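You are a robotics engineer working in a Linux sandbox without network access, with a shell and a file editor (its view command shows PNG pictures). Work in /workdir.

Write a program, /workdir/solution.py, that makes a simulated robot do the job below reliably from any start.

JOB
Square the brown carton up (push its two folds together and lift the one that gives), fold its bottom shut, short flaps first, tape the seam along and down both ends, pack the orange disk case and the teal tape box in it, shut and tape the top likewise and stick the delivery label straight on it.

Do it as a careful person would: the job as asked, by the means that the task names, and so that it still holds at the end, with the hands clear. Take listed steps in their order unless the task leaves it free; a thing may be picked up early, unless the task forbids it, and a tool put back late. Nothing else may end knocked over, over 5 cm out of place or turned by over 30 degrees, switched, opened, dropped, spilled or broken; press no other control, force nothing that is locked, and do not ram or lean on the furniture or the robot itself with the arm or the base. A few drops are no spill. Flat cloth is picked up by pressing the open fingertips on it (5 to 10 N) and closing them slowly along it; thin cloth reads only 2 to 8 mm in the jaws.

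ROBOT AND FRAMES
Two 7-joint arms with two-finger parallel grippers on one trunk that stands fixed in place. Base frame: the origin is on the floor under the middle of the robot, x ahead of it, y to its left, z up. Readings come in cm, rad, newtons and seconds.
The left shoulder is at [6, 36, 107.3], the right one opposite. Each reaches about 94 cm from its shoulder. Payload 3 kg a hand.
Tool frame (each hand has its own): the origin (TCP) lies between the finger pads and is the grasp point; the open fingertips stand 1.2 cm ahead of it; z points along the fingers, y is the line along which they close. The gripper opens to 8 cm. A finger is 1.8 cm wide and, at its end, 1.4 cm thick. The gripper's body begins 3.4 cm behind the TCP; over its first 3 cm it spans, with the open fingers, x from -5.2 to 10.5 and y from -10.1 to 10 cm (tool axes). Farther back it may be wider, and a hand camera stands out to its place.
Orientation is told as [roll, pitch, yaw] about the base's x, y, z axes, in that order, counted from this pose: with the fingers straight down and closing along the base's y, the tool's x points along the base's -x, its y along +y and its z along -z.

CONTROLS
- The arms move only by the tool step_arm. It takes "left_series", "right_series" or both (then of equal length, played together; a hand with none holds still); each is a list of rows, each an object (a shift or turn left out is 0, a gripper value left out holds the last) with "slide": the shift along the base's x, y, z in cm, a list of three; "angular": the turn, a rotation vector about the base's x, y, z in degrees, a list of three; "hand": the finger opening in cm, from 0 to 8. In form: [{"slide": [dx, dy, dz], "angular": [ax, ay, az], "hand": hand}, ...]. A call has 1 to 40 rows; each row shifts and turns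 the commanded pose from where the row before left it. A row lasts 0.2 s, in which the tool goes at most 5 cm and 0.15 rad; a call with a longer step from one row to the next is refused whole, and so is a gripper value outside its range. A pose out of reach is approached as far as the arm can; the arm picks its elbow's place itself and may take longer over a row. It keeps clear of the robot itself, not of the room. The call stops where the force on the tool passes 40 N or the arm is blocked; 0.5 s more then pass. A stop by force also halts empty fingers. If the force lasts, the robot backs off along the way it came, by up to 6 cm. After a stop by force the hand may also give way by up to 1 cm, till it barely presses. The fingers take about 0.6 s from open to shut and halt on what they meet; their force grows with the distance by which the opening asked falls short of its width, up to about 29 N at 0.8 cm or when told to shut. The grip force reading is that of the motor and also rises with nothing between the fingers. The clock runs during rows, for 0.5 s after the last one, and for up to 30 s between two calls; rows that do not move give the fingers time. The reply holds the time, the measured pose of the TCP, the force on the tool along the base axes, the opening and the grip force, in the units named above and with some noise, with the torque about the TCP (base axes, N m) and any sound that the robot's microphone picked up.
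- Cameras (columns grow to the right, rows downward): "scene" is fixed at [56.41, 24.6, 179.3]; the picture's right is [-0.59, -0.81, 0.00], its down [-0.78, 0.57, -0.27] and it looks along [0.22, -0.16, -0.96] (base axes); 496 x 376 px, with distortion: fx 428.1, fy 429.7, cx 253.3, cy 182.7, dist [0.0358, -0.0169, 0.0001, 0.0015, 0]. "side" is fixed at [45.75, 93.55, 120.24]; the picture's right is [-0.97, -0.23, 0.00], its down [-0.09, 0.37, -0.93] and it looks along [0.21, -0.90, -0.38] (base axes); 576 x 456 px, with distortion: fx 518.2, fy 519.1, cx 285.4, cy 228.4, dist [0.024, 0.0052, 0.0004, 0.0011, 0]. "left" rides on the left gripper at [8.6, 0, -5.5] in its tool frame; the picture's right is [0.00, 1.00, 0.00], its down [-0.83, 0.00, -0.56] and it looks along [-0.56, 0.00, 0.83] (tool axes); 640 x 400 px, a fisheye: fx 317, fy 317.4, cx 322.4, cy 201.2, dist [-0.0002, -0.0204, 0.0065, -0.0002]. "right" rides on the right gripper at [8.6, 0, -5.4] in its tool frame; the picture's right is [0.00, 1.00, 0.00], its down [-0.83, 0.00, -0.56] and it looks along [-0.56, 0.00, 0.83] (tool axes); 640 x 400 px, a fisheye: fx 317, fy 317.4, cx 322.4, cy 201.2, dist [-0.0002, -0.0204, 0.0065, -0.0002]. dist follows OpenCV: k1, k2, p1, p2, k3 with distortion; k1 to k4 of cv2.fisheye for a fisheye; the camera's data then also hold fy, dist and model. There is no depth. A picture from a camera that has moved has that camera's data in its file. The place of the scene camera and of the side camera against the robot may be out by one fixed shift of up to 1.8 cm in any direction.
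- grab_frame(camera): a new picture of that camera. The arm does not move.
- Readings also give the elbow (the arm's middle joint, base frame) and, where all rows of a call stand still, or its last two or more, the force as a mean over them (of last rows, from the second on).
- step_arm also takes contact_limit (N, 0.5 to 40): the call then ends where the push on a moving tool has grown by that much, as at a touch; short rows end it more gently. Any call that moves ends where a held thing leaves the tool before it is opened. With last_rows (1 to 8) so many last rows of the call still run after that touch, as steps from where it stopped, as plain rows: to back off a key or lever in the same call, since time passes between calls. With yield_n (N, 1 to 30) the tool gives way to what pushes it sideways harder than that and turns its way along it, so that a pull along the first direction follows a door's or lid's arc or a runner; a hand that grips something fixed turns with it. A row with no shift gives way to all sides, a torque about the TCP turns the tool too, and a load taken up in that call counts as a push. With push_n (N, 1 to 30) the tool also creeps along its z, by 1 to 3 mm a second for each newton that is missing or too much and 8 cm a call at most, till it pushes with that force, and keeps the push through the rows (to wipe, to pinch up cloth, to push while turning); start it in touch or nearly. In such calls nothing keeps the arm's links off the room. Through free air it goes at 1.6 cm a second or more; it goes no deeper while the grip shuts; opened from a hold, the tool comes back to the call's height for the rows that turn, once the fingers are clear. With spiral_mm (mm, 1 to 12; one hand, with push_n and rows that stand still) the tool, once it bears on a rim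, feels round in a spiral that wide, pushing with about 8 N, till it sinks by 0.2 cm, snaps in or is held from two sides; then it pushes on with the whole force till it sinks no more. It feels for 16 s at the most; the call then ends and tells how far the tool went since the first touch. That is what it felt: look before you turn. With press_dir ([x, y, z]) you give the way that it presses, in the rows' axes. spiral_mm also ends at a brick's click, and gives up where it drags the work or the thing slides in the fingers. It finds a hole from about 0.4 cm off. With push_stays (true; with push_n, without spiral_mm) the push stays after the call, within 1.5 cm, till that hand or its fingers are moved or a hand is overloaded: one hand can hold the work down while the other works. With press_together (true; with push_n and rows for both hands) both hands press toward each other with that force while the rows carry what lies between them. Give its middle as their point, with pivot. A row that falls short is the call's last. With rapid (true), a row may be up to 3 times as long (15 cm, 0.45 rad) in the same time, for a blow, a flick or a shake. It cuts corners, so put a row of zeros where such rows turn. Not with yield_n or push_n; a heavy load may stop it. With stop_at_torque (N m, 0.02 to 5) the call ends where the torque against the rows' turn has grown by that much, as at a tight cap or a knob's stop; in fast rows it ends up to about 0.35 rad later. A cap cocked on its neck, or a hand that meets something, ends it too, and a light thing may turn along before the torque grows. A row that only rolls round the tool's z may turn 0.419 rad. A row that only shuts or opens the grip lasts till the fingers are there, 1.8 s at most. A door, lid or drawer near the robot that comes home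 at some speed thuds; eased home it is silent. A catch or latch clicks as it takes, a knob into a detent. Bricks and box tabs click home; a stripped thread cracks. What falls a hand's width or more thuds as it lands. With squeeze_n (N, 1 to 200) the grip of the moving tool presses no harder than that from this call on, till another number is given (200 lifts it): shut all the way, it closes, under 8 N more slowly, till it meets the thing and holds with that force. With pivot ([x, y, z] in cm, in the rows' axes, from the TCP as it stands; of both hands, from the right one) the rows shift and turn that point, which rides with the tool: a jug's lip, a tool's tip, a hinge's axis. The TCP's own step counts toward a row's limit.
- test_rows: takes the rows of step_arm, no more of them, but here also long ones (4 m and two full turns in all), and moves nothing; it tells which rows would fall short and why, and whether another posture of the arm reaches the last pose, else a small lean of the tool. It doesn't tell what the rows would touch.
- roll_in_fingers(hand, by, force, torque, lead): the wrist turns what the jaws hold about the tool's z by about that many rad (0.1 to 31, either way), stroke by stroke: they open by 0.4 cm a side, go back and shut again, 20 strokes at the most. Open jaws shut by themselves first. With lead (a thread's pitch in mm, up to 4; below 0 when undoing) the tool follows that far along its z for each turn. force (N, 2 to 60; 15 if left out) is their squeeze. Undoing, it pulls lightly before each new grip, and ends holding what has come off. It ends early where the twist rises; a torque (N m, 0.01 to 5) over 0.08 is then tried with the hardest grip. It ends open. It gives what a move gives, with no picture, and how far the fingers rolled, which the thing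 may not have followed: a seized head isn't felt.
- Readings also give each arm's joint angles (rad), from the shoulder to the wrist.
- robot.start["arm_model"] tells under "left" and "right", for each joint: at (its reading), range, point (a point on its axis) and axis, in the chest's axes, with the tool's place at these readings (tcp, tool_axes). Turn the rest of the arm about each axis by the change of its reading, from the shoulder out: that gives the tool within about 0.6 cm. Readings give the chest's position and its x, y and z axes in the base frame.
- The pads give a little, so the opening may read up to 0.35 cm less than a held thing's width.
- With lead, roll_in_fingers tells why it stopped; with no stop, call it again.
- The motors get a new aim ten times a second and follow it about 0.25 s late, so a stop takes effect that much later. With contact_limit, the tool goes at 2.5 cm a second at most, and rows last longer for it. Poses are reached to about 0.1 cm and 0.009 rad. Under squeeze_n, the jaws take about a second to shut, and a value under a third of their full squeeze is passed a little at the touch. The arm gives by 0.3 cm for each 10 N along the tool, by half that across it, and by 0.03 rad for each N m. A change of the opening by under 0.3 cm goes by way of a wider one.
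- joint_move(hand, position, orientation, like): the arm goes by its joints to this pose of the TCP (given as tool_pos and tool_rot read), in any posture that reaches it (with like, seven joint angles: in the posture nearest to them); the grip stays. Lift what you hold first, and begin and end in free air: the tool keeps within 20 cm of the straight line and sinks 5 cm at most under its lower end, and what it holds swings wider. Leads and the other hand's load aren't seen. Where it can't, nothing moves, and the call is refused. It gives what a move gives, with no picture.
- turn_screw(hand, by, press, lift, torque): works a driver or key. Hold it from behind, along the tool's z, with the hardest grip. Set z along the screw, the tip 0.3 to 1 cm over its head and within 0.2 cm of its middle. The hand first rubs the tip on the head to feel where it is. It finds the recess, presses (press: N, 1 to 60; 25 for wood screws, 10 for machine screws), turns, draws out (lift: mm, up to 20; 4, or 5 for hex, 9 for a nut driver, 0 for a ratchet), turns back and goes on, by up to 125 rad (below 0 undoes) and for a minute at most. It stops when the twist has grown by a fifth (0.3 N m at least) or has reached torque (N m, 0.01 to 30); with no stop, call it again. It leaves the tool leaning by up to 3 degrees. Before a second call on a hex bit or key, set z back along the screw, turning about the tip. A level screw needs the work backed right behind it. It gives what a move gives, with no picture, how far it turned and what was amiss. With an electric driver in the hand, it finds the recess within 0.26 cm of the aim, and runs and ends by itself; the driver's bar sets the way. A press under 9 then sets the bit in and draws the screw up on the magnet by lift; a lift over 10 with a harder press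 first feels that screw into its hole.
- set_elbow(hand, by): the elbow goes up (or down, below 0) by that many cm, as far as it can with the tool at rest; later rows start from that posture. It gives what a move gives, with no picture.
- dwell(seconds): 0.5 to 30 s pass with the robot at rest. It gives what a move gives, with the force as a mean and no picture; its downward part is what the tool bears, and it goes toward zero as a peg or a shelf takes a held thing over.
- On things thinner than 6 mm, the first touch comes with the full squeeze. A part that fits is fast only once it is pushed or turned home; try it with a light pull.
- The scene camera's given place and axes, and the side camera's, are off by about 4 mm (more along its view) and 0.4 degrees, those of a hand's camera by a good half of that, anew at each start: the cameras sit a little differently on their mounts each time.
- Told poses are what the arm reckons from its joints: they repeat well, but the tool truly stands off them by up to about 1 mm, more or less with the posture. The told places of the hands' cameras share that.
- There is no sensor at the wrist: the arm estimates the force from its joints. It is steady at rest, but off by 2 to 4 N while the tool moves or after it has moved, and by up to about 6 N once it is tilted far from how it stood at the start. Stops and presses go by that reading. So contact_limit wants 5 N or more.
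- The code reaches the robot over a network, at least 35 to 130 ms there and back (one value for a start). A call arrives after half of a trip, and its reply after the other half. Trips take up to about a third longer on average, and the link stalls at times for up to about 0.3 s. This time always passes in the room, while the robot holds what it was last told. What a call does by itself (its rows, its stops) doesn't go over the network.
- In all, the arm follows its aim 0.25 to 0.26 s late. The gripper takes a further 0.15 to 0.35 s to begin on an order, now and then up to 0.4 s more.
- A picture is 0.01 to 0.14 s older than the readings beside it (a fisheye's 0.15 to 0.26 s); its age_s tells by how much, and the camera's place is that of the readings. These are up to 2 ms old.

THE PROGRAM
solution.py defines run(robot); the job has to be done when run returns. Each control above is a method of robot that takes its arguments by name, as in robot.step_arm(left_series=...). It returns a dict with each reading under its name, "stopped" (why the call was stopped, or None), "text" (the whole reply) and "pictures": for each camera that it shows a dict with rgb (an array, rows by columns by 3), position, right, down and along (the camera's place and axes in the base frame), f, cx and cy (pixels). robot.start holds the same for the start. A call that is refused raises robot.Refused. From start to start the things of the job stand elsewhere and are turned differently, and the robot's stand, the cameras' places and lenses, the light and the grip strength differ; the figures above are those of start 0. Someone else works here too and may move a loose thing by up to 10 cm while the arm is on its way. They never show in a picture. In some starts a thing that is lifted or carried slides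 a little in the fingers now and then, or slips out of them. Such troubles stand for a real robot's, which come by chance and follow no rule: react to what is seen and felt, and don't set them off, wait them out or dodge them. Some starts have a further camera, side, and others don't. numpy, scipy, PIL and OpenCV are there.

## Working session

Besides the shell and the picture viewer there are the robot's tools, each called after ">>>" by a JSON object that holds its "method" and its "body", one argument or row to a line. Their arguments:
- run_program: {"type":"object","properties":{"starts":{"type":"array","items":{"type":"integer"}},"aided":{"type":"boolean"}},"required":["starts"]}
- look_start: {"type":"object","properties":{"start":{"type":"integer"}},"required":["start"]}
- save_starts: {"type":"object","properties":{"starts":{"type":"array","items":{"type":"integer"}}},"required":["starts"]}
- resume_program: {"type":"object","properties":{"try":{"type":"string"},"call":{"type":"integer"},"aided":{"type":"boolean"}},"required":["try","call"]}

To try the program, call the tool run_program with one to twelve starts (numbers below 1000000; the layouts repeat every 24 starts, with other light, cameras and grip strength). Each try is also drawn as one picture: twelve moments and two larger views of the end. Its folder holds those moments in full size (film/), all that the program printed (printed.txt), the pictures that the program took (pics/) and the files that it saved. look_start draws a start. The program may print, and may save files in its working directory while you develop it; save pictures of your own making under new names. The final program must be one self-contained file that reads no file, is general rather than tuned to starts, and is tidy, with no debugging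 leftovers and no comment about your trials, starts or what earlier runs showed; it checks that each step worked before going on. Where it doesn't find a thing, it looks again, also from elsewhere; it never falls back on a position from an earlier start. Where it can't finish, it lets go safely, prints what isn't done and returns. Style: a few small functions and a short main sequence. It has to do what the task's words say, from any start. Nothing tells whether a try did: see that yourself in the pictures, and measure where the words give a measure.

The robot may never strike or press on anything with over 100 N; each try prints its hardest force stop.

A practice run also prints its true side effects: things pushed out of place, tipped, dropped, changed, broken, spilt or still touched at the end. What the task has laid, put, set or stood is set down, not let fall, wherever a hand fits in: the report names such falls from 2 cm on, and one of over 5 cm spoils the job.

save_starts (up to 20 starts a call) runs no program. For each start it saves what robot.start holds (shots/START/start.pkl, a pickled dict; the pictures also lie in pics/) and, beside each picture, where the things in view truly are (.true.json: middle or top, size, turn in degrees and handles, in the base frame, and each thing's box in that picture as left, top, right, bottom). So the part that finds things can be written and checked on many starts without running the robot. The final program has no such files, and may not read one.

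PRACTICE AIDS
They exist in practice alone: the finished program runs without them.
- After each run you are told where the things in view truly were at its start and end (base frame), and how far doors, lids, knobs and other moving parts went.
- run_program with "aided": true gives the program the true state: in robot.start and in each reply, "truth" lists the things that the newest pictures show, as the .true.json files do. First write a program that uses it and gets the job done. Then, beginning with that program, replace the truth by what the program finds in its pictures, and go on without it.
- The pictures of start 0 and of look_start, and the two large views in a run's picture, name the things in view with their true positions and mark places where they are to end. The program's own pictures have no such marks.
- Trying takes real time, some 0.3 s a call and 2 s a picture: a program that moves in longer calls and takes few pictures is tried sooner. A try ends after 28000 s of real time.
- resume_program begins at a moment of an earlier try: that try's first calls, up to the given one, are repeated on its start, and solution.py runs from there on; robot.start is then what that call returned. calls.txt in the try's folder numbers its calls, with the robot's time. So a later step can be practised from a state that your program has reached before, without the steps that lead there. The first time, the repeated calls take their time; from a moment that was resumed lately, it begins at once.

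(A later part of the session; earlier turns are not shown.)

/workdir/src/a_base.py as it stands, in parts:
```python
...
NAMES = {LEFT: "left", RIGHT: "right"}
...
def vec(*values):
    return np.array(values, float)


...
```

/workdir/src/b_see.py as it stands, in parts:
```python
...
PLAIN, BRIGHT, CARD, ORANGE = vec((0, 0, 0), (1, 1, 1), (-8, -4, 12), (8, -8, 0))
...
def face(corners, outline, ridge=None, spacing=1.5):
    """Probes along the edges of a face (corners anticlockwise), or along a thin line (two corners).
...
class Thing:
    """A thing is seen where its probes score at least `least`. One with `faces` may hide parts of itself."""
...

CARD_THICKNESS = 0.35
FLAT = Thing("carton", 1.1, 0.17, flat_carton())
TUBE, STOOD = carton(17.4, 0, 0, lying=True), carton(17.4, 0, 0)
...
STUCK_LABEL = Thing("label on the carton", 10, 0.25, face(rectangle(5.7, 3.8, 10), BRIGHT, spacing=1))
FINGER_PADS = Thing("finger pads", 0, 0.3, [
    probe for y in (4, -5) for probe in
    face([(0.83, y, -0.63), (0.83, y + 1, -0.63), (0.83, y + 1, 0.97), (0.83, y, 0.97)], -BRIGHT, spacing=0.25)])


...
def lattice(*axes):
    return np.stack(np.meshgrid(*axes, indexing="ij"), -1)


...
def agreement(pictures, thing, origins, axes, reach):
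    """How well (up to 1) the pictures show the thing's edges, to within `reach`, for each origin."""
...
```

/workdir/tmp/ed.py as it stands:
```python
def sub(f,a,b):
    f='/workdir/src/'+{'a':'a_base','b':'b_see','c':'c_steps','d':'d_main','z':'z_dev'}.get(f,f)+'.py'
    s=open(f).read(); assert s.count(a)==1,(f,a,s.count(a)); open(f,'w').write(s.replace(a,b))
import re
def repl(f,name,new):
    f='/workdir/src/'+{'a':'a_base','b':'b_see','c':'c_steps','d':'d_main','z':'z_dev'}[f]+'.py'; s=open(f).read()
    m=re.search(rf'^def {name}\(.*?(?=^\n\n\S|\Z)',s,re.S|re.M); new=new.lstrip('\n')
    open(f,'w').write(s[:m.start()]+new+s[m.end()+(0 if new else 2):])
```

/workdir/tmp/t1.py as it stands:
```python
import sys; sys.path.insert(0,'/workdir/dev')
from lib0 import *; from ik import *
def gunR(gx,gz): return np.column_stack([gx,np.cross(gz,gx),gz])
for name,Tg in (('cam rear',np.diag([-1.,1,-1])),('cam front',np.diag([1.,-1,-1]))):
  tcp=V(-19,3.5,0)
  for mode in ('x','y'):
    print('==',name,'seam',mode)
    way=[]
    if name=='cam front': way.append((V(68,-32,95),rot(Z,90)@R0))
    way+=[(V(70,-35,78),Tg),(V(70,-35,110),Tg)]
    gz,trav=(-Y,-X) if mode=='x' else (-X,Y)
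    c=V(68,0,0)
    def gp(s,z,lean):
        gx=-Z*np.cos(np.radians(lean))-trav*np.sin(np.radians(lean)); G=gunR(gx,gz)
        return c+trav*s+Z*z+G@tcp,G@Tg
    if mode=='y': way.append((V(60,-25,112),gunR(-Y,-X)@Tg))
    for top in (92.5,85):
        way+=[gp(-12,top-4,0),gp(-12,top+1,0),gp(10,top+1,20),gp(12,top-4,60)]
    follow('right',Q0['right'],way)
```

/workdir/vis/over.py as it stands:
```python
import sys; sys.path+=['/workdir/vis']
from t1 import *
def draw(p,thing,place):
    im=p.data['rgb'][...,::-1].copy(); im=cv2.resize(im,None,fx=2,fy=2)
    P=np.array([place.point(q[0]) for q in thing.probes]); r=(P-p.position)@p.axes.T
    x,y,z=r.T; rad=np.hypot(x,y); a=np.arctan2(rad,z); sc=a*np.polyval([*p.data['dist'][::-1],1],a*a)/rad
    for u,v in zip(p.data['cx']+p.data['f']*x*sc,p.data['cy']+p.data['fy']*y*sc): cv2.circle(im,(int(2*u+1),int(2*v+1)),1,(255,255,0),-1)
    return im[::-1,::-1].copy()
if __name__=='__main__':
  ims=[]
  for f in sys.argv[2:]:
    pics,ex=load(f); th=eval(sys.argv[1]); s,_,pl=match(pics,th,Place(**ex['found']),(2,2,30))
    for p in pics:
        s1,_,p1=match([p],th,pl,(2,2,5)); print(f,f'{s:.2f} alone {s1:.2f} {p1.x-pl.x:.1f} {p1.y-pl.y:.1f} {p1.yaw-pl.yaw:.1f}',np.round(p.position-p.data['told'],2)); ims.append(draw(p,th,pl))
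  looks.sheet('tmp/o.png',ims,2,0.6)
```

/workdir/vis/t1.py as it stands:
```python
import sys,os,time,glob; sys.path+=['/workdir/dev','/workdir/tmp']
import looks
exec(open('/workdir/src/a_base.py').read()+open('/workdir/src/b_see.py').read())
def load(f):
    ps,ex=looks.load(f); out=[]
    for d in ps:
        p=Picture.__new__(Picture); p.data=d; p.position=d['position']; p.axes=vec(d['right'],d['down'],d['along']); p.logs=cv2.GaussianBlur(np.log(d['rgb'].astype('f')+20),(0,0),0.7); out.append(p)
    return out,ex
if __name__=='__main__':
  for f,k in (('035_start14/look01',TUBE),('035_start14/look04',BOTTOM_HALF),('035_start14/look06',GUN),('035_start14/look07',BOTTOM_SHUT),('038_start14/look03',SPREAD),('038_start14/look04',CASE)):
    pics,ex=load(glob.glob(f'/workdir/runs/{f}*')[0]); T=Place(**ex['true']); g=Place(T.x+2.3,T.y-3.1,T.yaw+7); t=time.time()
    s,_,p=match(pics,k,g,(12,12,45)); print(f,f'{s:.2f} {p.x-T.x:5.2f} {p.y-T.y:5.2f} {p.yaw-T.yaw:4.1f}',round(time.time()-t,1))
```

View /workdir/tmp/o.png

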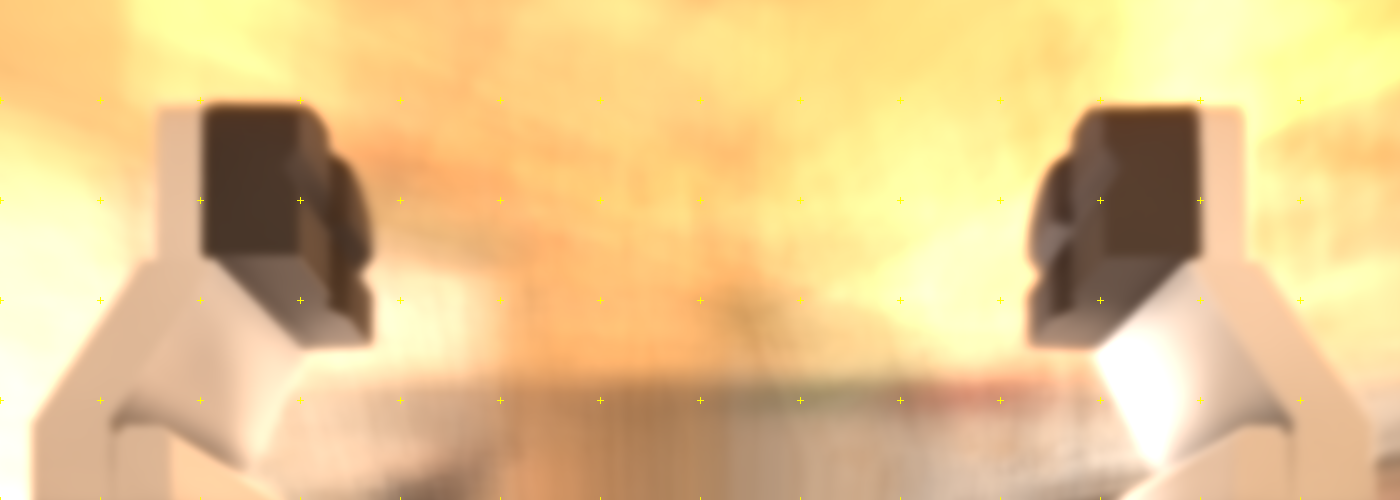

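```bash
cd /workdir; cat > vis/mount3.py <<'EOF'
import sys; sys.path+=['/workdir/vis']
from t1 import *
from multiprocessing import Pool
def pads(outline,drop=0):
    P=[]
    for side in (1,-1):
        pr=face([(0.83,side*y,z) for y,z in outline][::side],-BRIGHT,spacing=0.25)
        P+=[p for p in pr if abs(p[0][1])>drop]
    return Thing('p',0,.3,P)
V={'old':FINGER_PADS,'three':pads([(3.97,-1.47),(4.98,-0.5),(4.98,0.95),(3.97,0.95)],4.0),
   'sil':pads([(3.97,-1.47),(4.98,-0.5),(4.98,0.95),(3.95,0.95),(3.28,-0.05),(3.28,-1.45)])}
def fit(p,M):
    tcp,axes,_=p.data['tool']; seen=tcp; p.position=vec(*p.data['told'])
    for step, reach in ((0.15, 0.2), (0.04, 0.1), (0.015, 0.06)):
        origins = seen + step * lattice(*[range(-5, 6)] * 3).reshape(-1, 3)
        scores = agreement([p], M, origins, axes, reach); seen = origins[np.argmax(scores)]
    return (*(tcp-seen)@axes,scores.max())
def one(d):
    ps=[p for f in sorted(glob.glob(d+'/look*.pkl')) for p in load(f)[0]]; out=[]
    for h in ('left','right'):
        s=f'{d[5:]} {h[0]}'
        for k,M in V.items():
            a=np.array([fit(p,M) for p in ps if p.data['cam']==h]); m=np.median(a[:,:3],0); e=np.linalg.norm(a[:,:3]-m,axis=1)
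            s+=f' | {k} {m[0]:5.2f} {m[1]:5.2f} {m[2]:5.2f} mad {np.median(e):.2f} max {e.max():.2f} n>.3:{(e>.3).sum():2d} smin {a[:,3].min():.2f}'
        out.append(s)
    return '\n'.join(out)
if __name__=='__main__':
    for l in Pool(2).imap(one,sys.argv[1:]): print(l)
EOF
time python3 vis/mount3.py runs/051_start5[01258] runs/048_start4[02456]
```

```text
051_start50 l | old -0.08  0.27  0.17 mad 0.05 max 0.15 n>.3: 0 smin 0.34 | three -0.07  0.27  0.16 mad 0.04 max 0.13 n>.3: 0 smin 0.54 | sil -0.09  0.25  0.17 mad 0.04 max 0.26 n>.3: 0 smin 0.34
051_start50 r | old  0.19  0.03  0.11 mad 0.05 max 0.98 n>.3: 6 smin 0.27 | three  0.10  0.07  0.18 mad 0.03 max 0.06 n>.3: 0 smin 0.61 | sil  0.07  0.07  0.19 mad 0.02 max 0.35 n>.3: 1 smin 0.40
051_start51 l | old -0.10  0.18 -0.15 mad 0.04 max 1.19 n>.3: 2 smin 0.27 | three -0.10  0.15 -0.16 mad 0.03 max 0.11 n>.3: 0 smin 0.62 | sil -0.12  0.15 -0.14 mad 0.04 max 0.12 n>.3: 0 smin 0.53
051_start51 r | old -0.16  0.07  0.16 mad 0.06 max 1.05 n>.3: 4 smin 0.32 | three -0.21  0.08  0.20 mad 0.04 max 0.09 n>.3: 0 smin 0.64 | sil -0.22  0.08  0.20 mad 0.04 max 0.70 n>.3: 6 smin 0.34
051_start52 l | old -0.27  0.13  0.78 mad 0.05 max 0.88 n>.3: 2 smin 0.30 | three -0.25  0.13  0.76 mad 0.05 max 0.11 n>.3: 0 smin 0.53 | sil -0.26  0.12  0.74 mad 0.04 max 0.08 n>.3: 0 smin 0.39
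051_start52 r | old  0.04  0.01 -0.10 mad 0.03 max 0.15 n>.3: 0 smin 0.36 | three -0.03  0.04 -0.03 mad 0.03 max 0.06 n>.3: 0 smin 0.58 | sil -0.05  0.04 -0.03 mad 0.03 max 0.09 n>.3: 0 smin 0.41
051_start55 l | old  0.03 -0.02 -0.32 mad 0.04 max 0.84 n>.3: 1 smin 0.25 | three  0.02 -0.01 -0.31 mad 0.04 max 0.07 n>.3: 0 smin 0.64 | sil -0.00 -0.01 -0.28 mad 0.04 max 0.08 n>.3: 0 smin 0.50
051_start55 r | old -0.34 -0.20  0.01 mad 0.13 max 1.04 n>.3:12 smin 0.26 | three -0.43 -0.15  0.09 mad 0.03 max 0.08 n>.3: 0 smin 0.63 | sil -0.42 -0.14  0.09 mad 0.03 max 0.07 n>.3: 0 smin 0.54
051_start58 l | old  0.27 -0.03 -0.25 mad 0.06 max 1.65 n>.3: 7 smin 0.26 | three  0.29 -0.02 -0.24 mad 0.05 max 0.10 n>.3: 0 smin 0.55 | sil  0.24 -0.04 -0.22 mad 0.05 max 0.17 n>.3: 0 smin 0.39
051_start58 r | old  0.28 -0.30 -0.37 mad 0.05 max 1.68 n>.3: 3 smin 0.25 | three  0.20 -0.25 -0.30 mad 0.03 max 0.12 n>.3: 0 smin 0.58 | sil  0.19 -0.25 -0.29 mad 0.04 max 0.12 n>.3: 0 smin 0.44
048_start40 l | old  0.08  0.10 -0.01 mad 0.06 max 0.96 n>.3: 2 smin 0.27 | three  0.08  0.10 -0.01 mad 0.04 max 0.10 n>.3: 0 smin 0.55 | sil  0.06  0.09  0.00 mad 0.04 max 0.17 n>.3: 0 smin 0.34
048_start40 r | old  0.27 -0.17 -0.42 mad 0.44 max 0.67 n>.3:25 smin 0.23 | three -0.05  0.01 -0.01 mad 0.04 max 0.08 n>.3: 0 smin 0.58 | sil -0.05  0.01 -0.01 mad 0.04 max 0.10 n>.3: 0 smin 0.48
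048_start42 l | old -0.08  0.08  0.10 mad 0.04 max 0.82 n>.3: 1 smin 0.32 | three -0.07  0.08  0.10 mad 0.05 max 0.09 n>.3: 0 smin 0.57 | sil -0.10  0.07  0.10 mad 0.05 max 0.10 n>.3: 0 smin 0.46
048_start42 r | old -0.19  0.05 -0.05 mad 0.17 max 1.05 n>.3:11 smin 0.30 | three -0.26  0.11  0.02 mad 0.04 max 0.07 n>.3: 0 smin 0.61 | sil -0.27  0.11  0.00 mad 0.03 max 0.10 n>.3: 0 smin 0.43
048_start44 l | old  0.20  0.01  0.04 mad 0.06 max 1.57 n>.3: 3 smin 0.25 | three  0.20  0.02  0.05 mad 0.04 max 0.07 n>.3: 0 smin 0.55 | sil  0.16  0.01  0.06 mad 0.04 max 0.14 n>.3: 0 smin 0.35
048_start44 r | old  0.20  0.12  0.07 mad 0.03 max 0.11 n>.3: 0 smin 0.41 | three  0.18  0.12  0.11 mad 0.03 max 0.06 n>.3: 0 smin 0.53 | sil  0.15  0.12  0.11 mad 0.03 max 0.60 n>.3: 1 smin 0.41
048_start45 l | old -0.26 -0.14  0.21 mad 0.06 max 0.94 n>.3: 2 smin 0.27 | three -0.26 -0.14  0.20 mad 0.04 max 0.10 n>.3: 0 smin 0.56 | sil -0.26 -0.14  0.21 mad 0.04 max 0.13 n>.3: 0 smin 0.37
048_start45 r | old  0.18 -0.38 -0.43 mad 0.05 max 1.21 n>.3:10 smin 0.31 | three -0.57  0.09  0.17 mad 0.03 max 0.08 n>.3: 0 smin 0.65 | sil -0.59  0.09  0.17 mad 0.03 max 0.50 n>.3: 1 smin 0.41
048_start46 l | old -0.16  0.18  0.26 mad 0.05 max 0.77 n>.3: 1 smin 0.29 | three -0.14  0.16  0.25 mad 0.05 max 0.07 n>.3: 0 smin 0.53 | sil -0.16  0.15  0.25 mad 0.05 max 0.10 n>.3: 0 smin 0.36
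048_start46 r | old -0.17 -0.03 -0.49 mad 0.04 max 0.99 n>.3: 3 smin 0.28 | three -0.27 -0.01 -0.39 mad 0.03 max 0.11 n>.3: 0 smin 0.61 | sil -0.29  0.00 -0.38 mad 0.04 max 0.08 n>.3: 0 smin 0.39
real	1m9.213s
user	1m46.134s
sys	0m1.590s
```

```bash
cd /workdir; cat > tmp/e1.py <<'EOF'
import sys; sys.path+=['/workdir/tmp']
from ed import *
sub('b','''FINGER_PADS = Thing("finger pads", 0, 0.3, [
    probe for y in (4, -5) for probe in
    face([(0.83, y, -0.63), (0.83, y + 1, -0.63), (0.83, y + 1, 0.97), (0.83, y, 0.97)], -BRIGHT, spacing=0.25)])
''','''FINGER_PADS = Thing("finger pads", 0, 0.4, finger_pads())
''')
sub('b','''CARD_THICKNESS = 0.35
''','''def finger_pads():
    """The dark pads of the open fingers in the tool frame: their edges at the tip and against the bright metal."""
    outline = (3.97, -1.47), (4.98, -0.5), (4.98, 0.95), (3.97, 0.95)
    pads = (face([(0.83, side * y, z) for y, z in outline[::side]], -BRIGHT, spacing=0.25) for side in NAMES)
    return [probe for pad in pads for probe in pad if abs(probe[0][1]) > 4]


CARD_THICKNESS = 0.35
''')
sub('b','range(-5, 6)] * 3','range(-6, 7)] * 3')
EOF
python3 tmp/e1.py; cat runs/051_start51/printed.txt; head -50 runs/051_start51/looks.txt; sed -n 1,75p runs/051_start51/moves.txt | cut -c1-230
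```

```text
slide: stopped in row 37 (left hand): the force on the tool passed its limit at 40 N (the readings are from after the stop); the commanded pose is now the measured one
   at #27 ['slide:518', 'move:152']
   REACH take_pictures 384 ['left hand out of reach, approached as far as the arm can: row 12 (row 12: the arm is stretched; short by 2.7 cm and 0.0 rad)']
slide: the fingertips met nothing
   at #81 []
tape_seam: stopped in row 13 (right hand): the held thing left the tool; the commanded pose is now the measured one
   at #183 ['tape_seam:695', 'run_tape:665', 'roll:655', 'move:152']
   REACH take_pictures 384 ['left hand out of reach, approached as far as the arm can: row 12 (row 12: the arm is stretched; short by 2.7 cm and 0.0 rad)']
1 #4 FLAT 70.1 -25.2 21 s0.34  
      GUN 77.2 -52.2 6 s0.47 
      LABEL 86.5 7.1 1 s0.42 
      CASE 62.5 6.4 72 s0.33 
      TAPE_BOX 77.6 5.0 6 s0.51 
2 #11 GUN 77.5 -52.5 4 s0.46  
3 #15 CASE 62.6 6.4 68 s0.41  
4 #19 TAPE_BOX 77.9 5.3 7 s0.71  
5 #23 CASE 62.7 6.4 68 s0.43  
6 #33 CASE 56.2 -4.6 91 s0.12  
7 #37 CASE 57.9 32.7 83 s0.32  
8 #41 CASE 58.1 32.7 94 s0.27  
9 #45 CASE 74.7 -54.9 -83 s0.24  
10 #49 CASE 74.5 -54.6 -84 s0.24  
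11 #53 CASE 57.9 32.3 81 s0.32  
12 #57 CASE 58.1 33.2 84 s0.31  
13 #66 CASE 59.3 34.0 74 s0.26  
14 #70 CASE 59.3 33.7 87 s0.35  
15 #74 CASE 59.3 33.4 86 s0.30  
16 #78 TAPE_BOX 77.9 5.3 6 s0.70  
17 #87 TAPE_BOX 68.6 1.9 195 s0.68  
18 #91 TAPE_BOX 68.6 1.9 192 s0.66  
19 #101 TAPE_BOX 59.4 23.5 97 s0.72  
20 #105 FLAT 70.4 -25.2 21 s0.40  
21 #114 FLAT 65.1 -14.6 0 s0.33  
22 #125 TUBE 65.1 -7.1 0 s0.54  
      FLAT 64.5 -21.4 -0 s0.09 
23 #134 STOOD 65.0 -7.2 -90 s0.75  
      TUBE 64.3 -0.3 1 s0.37 
24 #142 BOTTOM_HALF 64.9 -7.3 -89 s0.71  
      STOOD 65.1 -7.6 -90 s0.65 
25 #154 BOTTOM_HALF 65.3 -7.1 -0 s0.63  
      BOTTOM_HALF 59.6 -4.4 -89 s0.42 
26 #163 BOTTOM_AJAR 65.3 -7.2 -0 s0.65  
      BOTTOM_HALF 65.2 -7.3 0 s0.54 
27 #170 GUN 77.5 -52.5 5 s0.52  
28 #173 GUN 77.3 -52.4 5 s0.64  
29 #189 BOTTOM_SHUT 65.1 -7.4 1 s0.57  
      BOTTOM_AJAR 65.3 -7.3 0 s0.64 
30 #196 GUN 68.2 -40.2 4 s0.25  
31 #200 GUN 68.5 -32.8 -46 s0.38  
32 #207 GUN 68.8 -32.7 -46 s0.66  
33 #210 GUN 69.0 -32.7 -46 s0.68  
34 #243 BOTTOM_SHUT 65.3 -7.3 1 s0.61  
      BOTTOM_AJAR 65.5 -7.4 1 s0.52 
   tail 1 True
   tail -1 True
35 #262 OPEN 64.9 -7.1 -0 s0.68  
      BOTTOM_SHUT 64.8 -7.5 2 s0.54 
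36 #272 SPREAD 65.1 -7.2 -1 s0.64  
#1 overview:435 t1.6 | l p[46.03 23.06 112.98] F[0.4 -0.4 -0.9] o8.01 g0 | r p[46.04 -31.05 112.94] F[-0.5 -0.4 -1.1] o8.01 g0  
#2 overview:436 t2.8 | l p[45.99 23.01 113.07] F[0.0 1.2 -0.3] o8.01 g0 | r p[46.03 -31.02 112.99] F[-0.4 0.1 0.3] o8.01 g0  
#5 make_room:178 t25.6 | l p[52.0 30.05 108.95] F[-0.2 -0.3 -1.0] o8.01 g0 | r p[46.03 -31.05 112.99] F[-1.0 0.9 -0.9] o8.01 g0  
#6 take_pictures:384 t28.6 | l p[51.95 30.02 108.94] F[-1.1 0.9 -1.0] o8.01 g0 | r p[73.72 -59.45 99.0] F[-0.6 0.3 0.1] o8.01 g0  
#7 take_pictures:385 t29.8 | l p[51.96 30.01 108.93] F[-1.0 0.7 -0.9] o8.01 g0 | r p[73.72 -59.47 99.01] F[0.1 0.6 -1.1] o8.01 g0  
#9 take_pictures:384 t32.4 | l p[51.96 30.0 108.94] F[-1.2 0.0 -1.5] o8.01 g0 | r p[72.14 -50.93 95.08] F[0.3 -2.7 -0.2] o8.01 g0  
#10 take_pictures:385 t33.5 | l p[51.96 30.01 108.93] F[-0.5 0.0 -1.7] o8.01 g0 | r p[72.15 -50.88 95.03] F[0.3 -0.2 0.3] o8.01 g0  
#12 make_room:178 t36.9 | l p[51.99 30.0 108.91] F[0.3 1.0 0.1] o8.01 g0 | r p[52.01 -30.01 108.94] F[-0.1 -0.1 -0.7] o8.01 g0  
#13 take_pictures:384 t39.2 | l p[52.32 6.38 96.98] F[0.5 0.2 -1.2] o8.01 g0 | r p[51.98 -30.06 108.97] F[-0.3 -1.4 -1.7] o8.01 g0  
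#14 take_pictures:385 t40.3 | l p[52.28 6.46 96.96] F[0.1 0.4 -1.2] o8.01 g0 | r p[51.98 -30.0 108.98] F[0.9 0.1 -1.9] o8.01 g0  
#16 make_room:178 t41.6 | l p[52.28 6.46 96.95] F[-0.2 0.3 -1.2] o8.01 g0 | r p[51.98 -30.0 108.98] F[0.8 0.1 -1.9] o8.01 g0  
#17 take_pictures:384 t43.2 | l p[67.4 4.97 97.03] F[-0.8 0.4 -0.6] o8.01 g0 | r p[51.97 -29.99 109.02] F[-1.5 -0.4 0.3] o8.01 g0  
#18 take_pictures:385 t44.3 | l p[67.4 4.99 97.0] F[-0.5 0.6 -0.7] o8.01 g0 | r p[52.0 -29.97 108.98] F[-2.3 -1.1 0.9] o8.01 g0  
#20 make_room:178 t45.7 | l p[67.4 4.99 97.0] F[-0.3 0.6 -0.8] o8.01 g0 | r p[52.0 -29.97 108.98] F[-2.1 -1.1 0.5] o8.01 g0  
#21 take_pictures:384 t47.4 | l p[52.4 6.41 97.03] F[-0.4 -0.1 -1.1] o8.01 g0 | r p[52.01 -29.97 108.96] F[0.4 -0.6 -1.0] o8.01 g0  
#22 take_pictures:385 t48.5 | l p[52.39 6.39 97.01] F[-0.6 -0.1 -0.3] o8.01 g0 | r p[51.98 -29.97 108.99] F[-1.3 -1.4 -1.7] o8.01 g0  
#24 make_room:178 t49.8 | l p[52.39 6.39 97.02] F[-0.5 -0.2 -0.6] o8.01 g0 | r p[51.98 -29.97 108.99] F[-1.4 -0.9 -1.3] o8.01 g0  
#25 slide:513 t51.7 | l p[62.23 6.3 84.23] F[0.5 0.1 -0.1] o2.52 g0 | r p[51.96 -29.97 109.0] F[-0.6 -0.9 -0.3] o8.01 g0  
#26 slide:514 t55.9 | l p[62.25 6.36 79.75] F[-0.2 0.7 -0.1] o2.52 g0 | r p[51.98 -29.97 108.99] F[0.7 -1.2 -0.5] o8.01 g0  stopped in row 17 (left hand): the force on the tool changed by as much as was asked; the commanded pose n
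#27 slide:518 t63.9 | l p[57.79 33.21 79.76] F[0.1 0.4 -0.1] o2.52 g0 | r p[51.99 -29.97 108.99] F[-0.2 -0.9 -0.8] o8.01 g0  stopped in row 37 (left hand): the force on the tool passed its limit at 40 N (the readings are from afte
#28 back_off:491 t64.9 | l p[57.8 33.19 79.77] F[0.0 0.3 -0.3] o2.52 g0 | r p[51.95 -30.0 112.0] F[-0.5 -1.4 -1.6] o8.01 g0  
#29 back_off:491 t67.5 | l p[57.82 33.19 93.78] F[-0.2 0.4 -1.9] o2.52 g0 | r p[51.98 -29.99 111.97] F[-0.7 0.7 -1.3] o8.01 g0  
#30 make_room:178 t68.3 | l p[57.81 33.19 93.78] F[-0.7 -0.2 -1.3] o2.52 g0 | r p[51.97 -29.96 109.0] F[-0.8 -2.1 -0.1] o8.01 g0  
#31 take_pictures:384 t70.6 | l p[52.5 6.36 96.96] F[-0.2 0.4 -1.0] o8.01 g0 | r p[51.98 -29.97 109.01] F[-0.7 0.7 0.1] o8.01 g0  
#32 take_pictures:385 t71.7 | l p[52.51 6.36 96.95] F[0.2 0.3 -0.9] o8.01 g0 | r p[51.99 -29.99 109.0] F[-0.4 -0.4 0.0] o8.01 g0  
#34 overview:435 t74.2 | l p[46.02 23.01 112.95] F[0.9 0.0 -0.9] o8.01 g0 | r p[46.03 -31.04 112.93] F[0.3 0.0 -1.9] o8.01 g0  
#35 overview:436 t75.3 | l p[45.97 23.01 112.99] F[0.5 0.6 -0.9] o8.01 g0 | r p[45.98 -31.01 112.97] F[0.1 0.0 -0.7] o8.01 g0  
#38 make_room:178 t79.6 | l p[45.93 23.02 113.01] F[-0.7 0.5 -0.5] o8.01 g0 | r p[51.98 -30.01 108.98] F[-1.5 -0.4 -0.6] o8.01 g0  
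#39 take_pictures:384 t81.5 | l p[47.71 32.71 97.01] F[-0.2 1.1 -1.2] o8.01 g0 | r p[51.98 -29.99 109.03] F[-1.7 -0.4 0.2] o8.01 g0  
#40 take_pictures:385 t82.6 | l p[47.73 32.69 97.0] F[-0.4 1.9 -1.1] o8.01 g0 | r p[52.01 -29.98 109.0] F[-0.9 -0.3 -0.4] o8.01 g0  
#42 overview:435 t85.3 | l p[45.99 11.03 113.03] F[0.8 1.4 -1.3] o8.01 g0 | r p[45.98 -42.99 113.0] F[0.4 0.9 -0.8] o8.01 g0  
#43 overview:436 t86.4 | l p[45.99 11.02 113.03] F[0.0 0.4 -0.9] o8.01 g0 | r p[46.01 -42.98 112.97] F[0.1 -0.1 -0.9] o8.01 g0  
#46 make_room:178 t92.8 | l p[45.99 11.03 113.05] F[0.4 -0.8 -0.6] o8.01 g0 | r p[52.05 -86.9 109.08] F[-0.1 -1.1 -0.7] o8.01 g0  
#47 take_pictures:384 t96.2 | l p[56.54 -26.78 103.77] F[0.3 0.3 -1.2] o8.01 g0 | r p[51.92 -86.97 109.05] F[-0.3 0.3 1.1] o8.01 g0  
#48 take_pictures:385 t97.3 | l p[56.55 -26.77 103.79] F[0.4 0.2 -1.2] o8.01 g0 | r p[51.93 -86.97 109.05] F[-1.0 0.0 1.8] o8.01 g0  
#50 overview:435 t103.4 | l p[45.89 34.95 112.98] F[-0.1 -0.7 -2.5] o8.01 g0 | r p[46.06 -18.99 113.01] F[-1.4 -0.8 -0.1] o8.01 g0  
#51 overview:436 t104.5 | l p[45.89 34.94 112.98] F[-0.3 -0.5 -2.6] o8.01 g0 | r p[46.06 -18.99 113.02] F[-0.7 -0.2 -0.1] o8.01 g0  
#54 make_room:178 t110.2 | l p[45.88 34.95 112.98] F[0.7 1.0 -1.3] o8.01 g0 | r p[51.92 -29.77 109.06] F[0.3 -0.9 -1.8] o8.01 g0  
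#55 take_pictures:384 t112.1 | l p[47.58 32.32 96.95] F[-0.5 0.1 -1.4] o8.01 g0 | r p[51.9 -29.78 109.09] F[0.4 -0.9 0.0] o8.01 g0  
#56 take_pictures:385 t113.2 | l p[47.6 32.33 96.97] F[-1.1 0.2 -1.2] o8.01 g0 | r p[51.95 -29.79 109.04] F[-0.8 0.6 -1.0] o8.01 g0  
#58 make_room:178 t114.5 | l p[47.6 32.33 96.96] F[-1.1 0.1 -1.2] o8.01 g0 | r p[51.95 -29.79 109.04] F[-0.9 0.2 -0.3] o8.01 g0  
#59 slide:513 t116.3 | l p[57.8 33.24 84.26] F[-1.4 1.0 -0.4] o2.45 g0 | r p[51.93 -29.81 109.04] F[-0.5 -0.5 0.0] o8.01 g0  
#60 slide:514 t120.6 | l p[57.8 33.27 79.76] F[-0.4 0.4 -0.4] o2.45 g0 | r p[51.94 -29.8 109.05] F[-1.3 0.2 -1.7] o8.01 g0  stopped in row 17 (left hand): the force on the tool changed by as much as was asked; the commanded pose n
#61 slide:518 t124.6 | l p[59.12 34.08 79.74] F[-3.0 -0.1 8.0] o2.45 g0 | r p[51.92 -29.81 109.05] F[-0.6 0.6 0.2] o8.01 g0  
#62 slide:519 t127.0 | l p[59.22 34.13 96.4] F[0.2 0.9 -1.8] o2.45 g0 | r p[51.94 -29.8 109.05] F[0.6 -0.5 -0.4] o8.01 g0  
#63 make_room:178 t127.9 | l p[59.22 34.14 96.39] F[0.2 0.7 -1.9] o2.45 g0 | r p[52.05 -30.01 109.07] F[-0.5 -2.3 -0.5] o8.01 g0  
#64 take_pictures:384 t129.5 | l p[49.42 34.2 96.97] F[0.0 1.1 -1.0] o7.98 g0 | r p[52.0 -29.99 108.99] F[-0.7 0.4 -0.8] o8.01 g0  
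#65 take_pictures:385 t130.6 | l p[49.46 34.18 96.97] F[0.3 0.9 -0.8] o7.98 g0 | r p[52.02 -30.0 108.98] F[0.3 -0.6 0.0] o8.01 g0  
#67 overview:435 t133.4 | l p[45.98 23.03 113.07] F[-0.1 -0.2 -0.8] o7.98 g0 | r p[45.99 -31.0 112.95] F[0.2 -1.3 -1.3] o8.01 g0  
#68 overview:436 t134.6 | l p[45.98 23.03 113.05] F[0.0 -0.2 -0.9] o7.98 g0 | r p[45.99 -30.99 112.96] F[-0.6 -1.4 -1.0] o8.01 g0  
#71 make_room:178 t139.2 | l p[45.91 23.06 113.08] F[-0.2 0.8 0.4] o7.98 g0 | r p[51.98 -30.03 109.09] F[-1.5 -0.2 0.4] o8.01 g0  
#72 take_pictures:384 t141.2 | l p[49.03 33.69 96.96] F[0.4 1.0 -0.6] o7.98 g0 | r p[51.98 -30.03 109.04] F[-0.2 -1.0 -0.6] o8.01 g0  
#73 take_pictures:385 t142.3 | l p[49.05 33.69 96.97] F[0.8 1.0 -0.9] o7.98 g0 | r p[52.01 -30.04 109.01] F[-1.6 -0.7 0.3] o8.01 g0  
#75 make_room:178 t143.7 | l p[49.05 33.69 96.97] F[0.9 1.0 -0.8] o7.98 g0 | r p[52.01 -30.04 109.02] F[-1.6 -0.8 0.0] o8.01 g0  
#76 take_pictures:384 t146.3 | l p[67.68 5.26 97.05] F[0.5 0.2 -1.1] o7.98 g0 | r p[51.99 -30.04 109.03] F[-1.3 0.3 1.1] o8.01 g0  
#77 take_pictures:385 t147.4 | l p[67.65 5.33 97.02] F[0.6 0.4 -1.1] o7.98 g0 | r p[52.0 -29.99 109.0] F[-0.3 0.0 -0.7] o8.01 g0  
#79 make_room:178 t148.7 | l p[67.64 5.33 97.01] F[0.4 0.6 -1.3] o7.98 g0 | r p[52.0 -29.99 109.0] F[-0.1 0.0 -0.5] o8.01 g0  
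#80 slide:513 t150.7 | l p[77.44 5.29 82.17] F[0.0 0.7 -0.3] o2.52 g0 | r p[52.0 -30.0 109.0] F[-1.2 -0.7 1.2] o8.01 g0  
#81 slide:514 t154.1 | l p[77.48 5.28 78.13] F[-0.5 -0.2 -1.1] o2.52 g0 | r p[52.0 -30.0 109.0] F[-1.0 -2.0 1.2] o8.01 g0  
#82 back_off:491 t155.1 | l p[77.47 5.29 78.11] F[-0.2 -0.3 -1.1] o2.52 g0 | r p[52.0 -30.04 112.01] F[-0.4 -1.6 -0.9] o8.01 g0  
#83 back_off:491 t157.8 | l p[77.48 5.35 92.09] F[0.5 0.7 -1.1] o2.52 g0 | r p[52.02 -30.03 111.99] F[-0.7 -0.9 0.5] o8.01 g0  
#84 make_room:178 t158.6 | l p[77.49 5.32 92.14] F[-0.1 0.3 -0.1] o2.52 g0 | r p[52.02 -30.0 109.01] F[0.1 -0.7 1.8] o8.01 g0  
#85 take_pictures:384 t160.8 | l p[67.7 5.34 96.91] F[0.4 0.3 -1.2] o7.98 g0 | r p[52.02 -30.01 109.02] F[0.5 -0.6 0.7] o8.01 g0  
#86 take_pictures:385 t161.9 | l p[67.71 5.33 96.91] F[0.5 0.5 -1.2] o7.98 g0 | r p[52.02 -30.01 109.02] F[0.0 -1.0 0.7] o8.01 g0  
#88 make_room:178 t163.1 | l p[67.72 5.33 96.91] F[0.7 0.7 -1.0] o7.98 g0 | r p[52.02 -30.16 109.01] F[0.2 -1.3 -1.6] o8.01 g0  
#89 take_pictures:384 t164.7 | l p[58.3 1.78 97.04] F[-0.1 1.1 -0.6] o7.98 g0 | r p[51.99 -30.18 109.01] F[-2.0 -0.2 0.4] o8.01 g0  
#90 take_pictures:385 t165.8 | l p[58.34 1.81 97.01] F[0.1 1.0 -0.7] o7.98 g0 | r p[52.0 -30.17 109.01] F[-1.7 -0.6 0.3] o8.01 g0  
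#92 make_room:178 t167.1 | l p[58.35 1.81 97.02] F[0.3 1.3 -0.6] o7.98 g0 | r p[51.99 -30.06 109.01] F[-1.7 -2.2 -1.2] o8.01 g0  
#93 slide:513 t168.9 | l p[68.15 1.89 82.26] F[0.8 0.7 -0.7] o2.48 g0 | r p[52.02 -30.01 109.05] F[-0.6 -0.7 -0.7] o8.01 g0  
#94 slide:514 t172.4 | l p[68.13 1.92 78.73] F[0.4 -0.2 -1.1] o2.48 g0 | r p[52.04 -30.01 109.05] F[0.9 0.2 -1.3] o8.01 g0  stopped in row 14 (left hand): the force on the tool changed by as much as was asked; the commanded pose n
#95 slide:518 t181.1 | l p[57.77 22.34 78.71] F[0.4 -2.8 8.1] o2.48 g0 | r p[52.02 -30.03 109.05] F[-1.4 -1.4 -1.6] o8.01 g0  
#96 slide:518 t188.8 | l p[59.66 24.07 78.68] F[-1.0 1.6 11.6] o2.52 g1 | r p[52.02 -30.01 109.06] F[0.3 -0.5 0.0] o8.01 g0  
#97 slide:519 t190.6 | l p[59.62 24.1 96.37] F[-0.2 0.9 0.2] o2.48 g0 | r p[52.04 -30.01 109.04] F[0.1 -1.0 0.9] o8.01 g0  
#98 make_room:178 t191.4 | l p[59.64 24.1 96.37] F[-0.1 0.9 0.1] o2.48 g0 | r p[52.04 -30.01 109.05] F[0.3 -1.0 1.4] o8.01 g0  
#99 take_pictures:384 t195.2 | l p[49.28 23.63 96.98] F[0.4 1.0 -0.7] o8.01 g0 | r p[51.99 -30.0 108.98] F[0.2 -0.5 0.4] o8.01 g0  
```

```bash
cd /workdir; python3 vis/over.py CASE runs/051_start51/look05_CASE.pkl runs/051_start51/look08_CASE.pkl runs/051_start51/look13_CASE.pkl runs/051_start51/look15_CASE.pkl; grep -h '^#2[67] ' -A6 runs/051_start51/texts.txt | cut -c1-400 | head -40; sed -n 50,90p runs/051_start51/looks.txt
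```

```text
runs/051_start51/look05_CASE.pkl 0.43 alone 0.43 0.0 0.0 0.0 [0.09 0.17 0.12]
runs/051_start51/look08_CASE.pkl 0.27 alone 0.27 0.0 0.0 0.0 [0.08 0.17 0.17]
runs/051_start51/look13_CASE.pkl 0.30 alone 0.25 0.0 0.4 16.7 [0.06 0.22 0.16]
runs/051_start51/look15_CASE.pkl 0.26 alone 0.26 0.0 0.0 -0.6 [0.1  0.22 0.14]
#26 time_s: 55.9
left_tool_pos: [62.25, 6.36, 79.75]
left_tool_rot: [0.0, -0.26, 0.0]
left_contact_force: [-0.2, 0.7, -0.1]
left_wrist_torque: [-0.08, -0.03, 0.01]
left_opening: 2.52
left_grip_force: 0.1
--
#27 time_s: 63.9
left_tool_pos: [57.79, 33.21, 79.76]
left_tool_rot: [0.002, -0.265, 0.318]
left_contact_force: [0.1, 0.4, -0.1]
left_wrist_torque: [-0.38, -0.04, -0.01]
left_opening: 2.52
left_grip_force: 0.1
36 #272 SPREAD 65.1 -7.2 -1 s0.64  
      OPEN 62.4 -5.5 -2 s0.42 
37 #276 CASE 59.4 33.8 79 s0.25  
38 #280 CASE 59.3 33.7 88 s0.40  
39 #284 CASE 59.5 34.1 89 s0.31  
40 #288 TAPE_BOX 59.4 23.5 97 s0.71  
41 #292 CASE 59.4 33.9 74 s0.25  
42 #296 CASE 59.3 33.7 -93 s0.40  
43 #300 CASE 59.3 33.9 -108 s0.25  
44 #304 CASE 75.0 -54.8 -83 s0.24  
45 #308 CASE 75.1 -55.0 -86 s0.24  
46 #312 CASE 59.2 33.3 -94 s0.36  
47 #316 CASE 59.3 34.1 -91 s0.32  
48 #320 TAPE_BOX 59.3 23.5 96 s0.72  
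49 #324 CASE 59.2 33.7 87 s0.64  
50 #335 SPREAD 65.0 -7.1 -1 s0.64  
      SPREAD 65.0 -7.1 -1 s0.64 
51 #339 IN 64.9 -6.3 -1 s0.46  
52 #343 TAPE_BOX 59.3 23.5 97 s0.70  
53 #347 TAPE_BOX 59.3 23.5 97 s0.71  
54 #351 TAPE_BOX 59.4 23.4 96 s0.78  
55 #362 SPREAD 65.0 -7.1 -1 s0.65  
      SPREAD 65.0 -7.1 -1 s0.65 
56 #366 IN 65.0 -6.2 -1 s0.77  
57 #374 TOP_HALF 64.9 -7.2 -0 s0.61  
      SPREAD 64.9 -7.2 -0 s0.52 
58 #383 TOP_AJAR 64.9 -7.2 -0 s0.67  
      TOP_HALF 64.8 -7.2 -0 s0.53 
59 #390 GUN 80.0 -42.7 -66 s0.26  
60 #394 GUN 77.6 -52.2 5 s0.49  
61 #401 GUN 78.0 -52.6 4 s0.48  
62 #404 GUN 78.0 -52.3 4 s0.67  
63 #436 TOP_SHUT 65.0 -7.4 -0 s0.50  
      TOP_AJAR 65.0 -7.4 -0 s0.52 
   tail 1 True
   tail -1 True
64 #450 LABEL 86.8 7.3 3 s0.57  
65 #454 LABEL 87.5 7.8 3 s0.42  
66 #496 TOP_SHUT 64.8 -7.2 -1 s0.50  
      TOP_SHUT 64.8 -7.2 -1 s0.50 
67 #500 STUCK_LABEL 65.1 -4.1 -0 s0.31  
```

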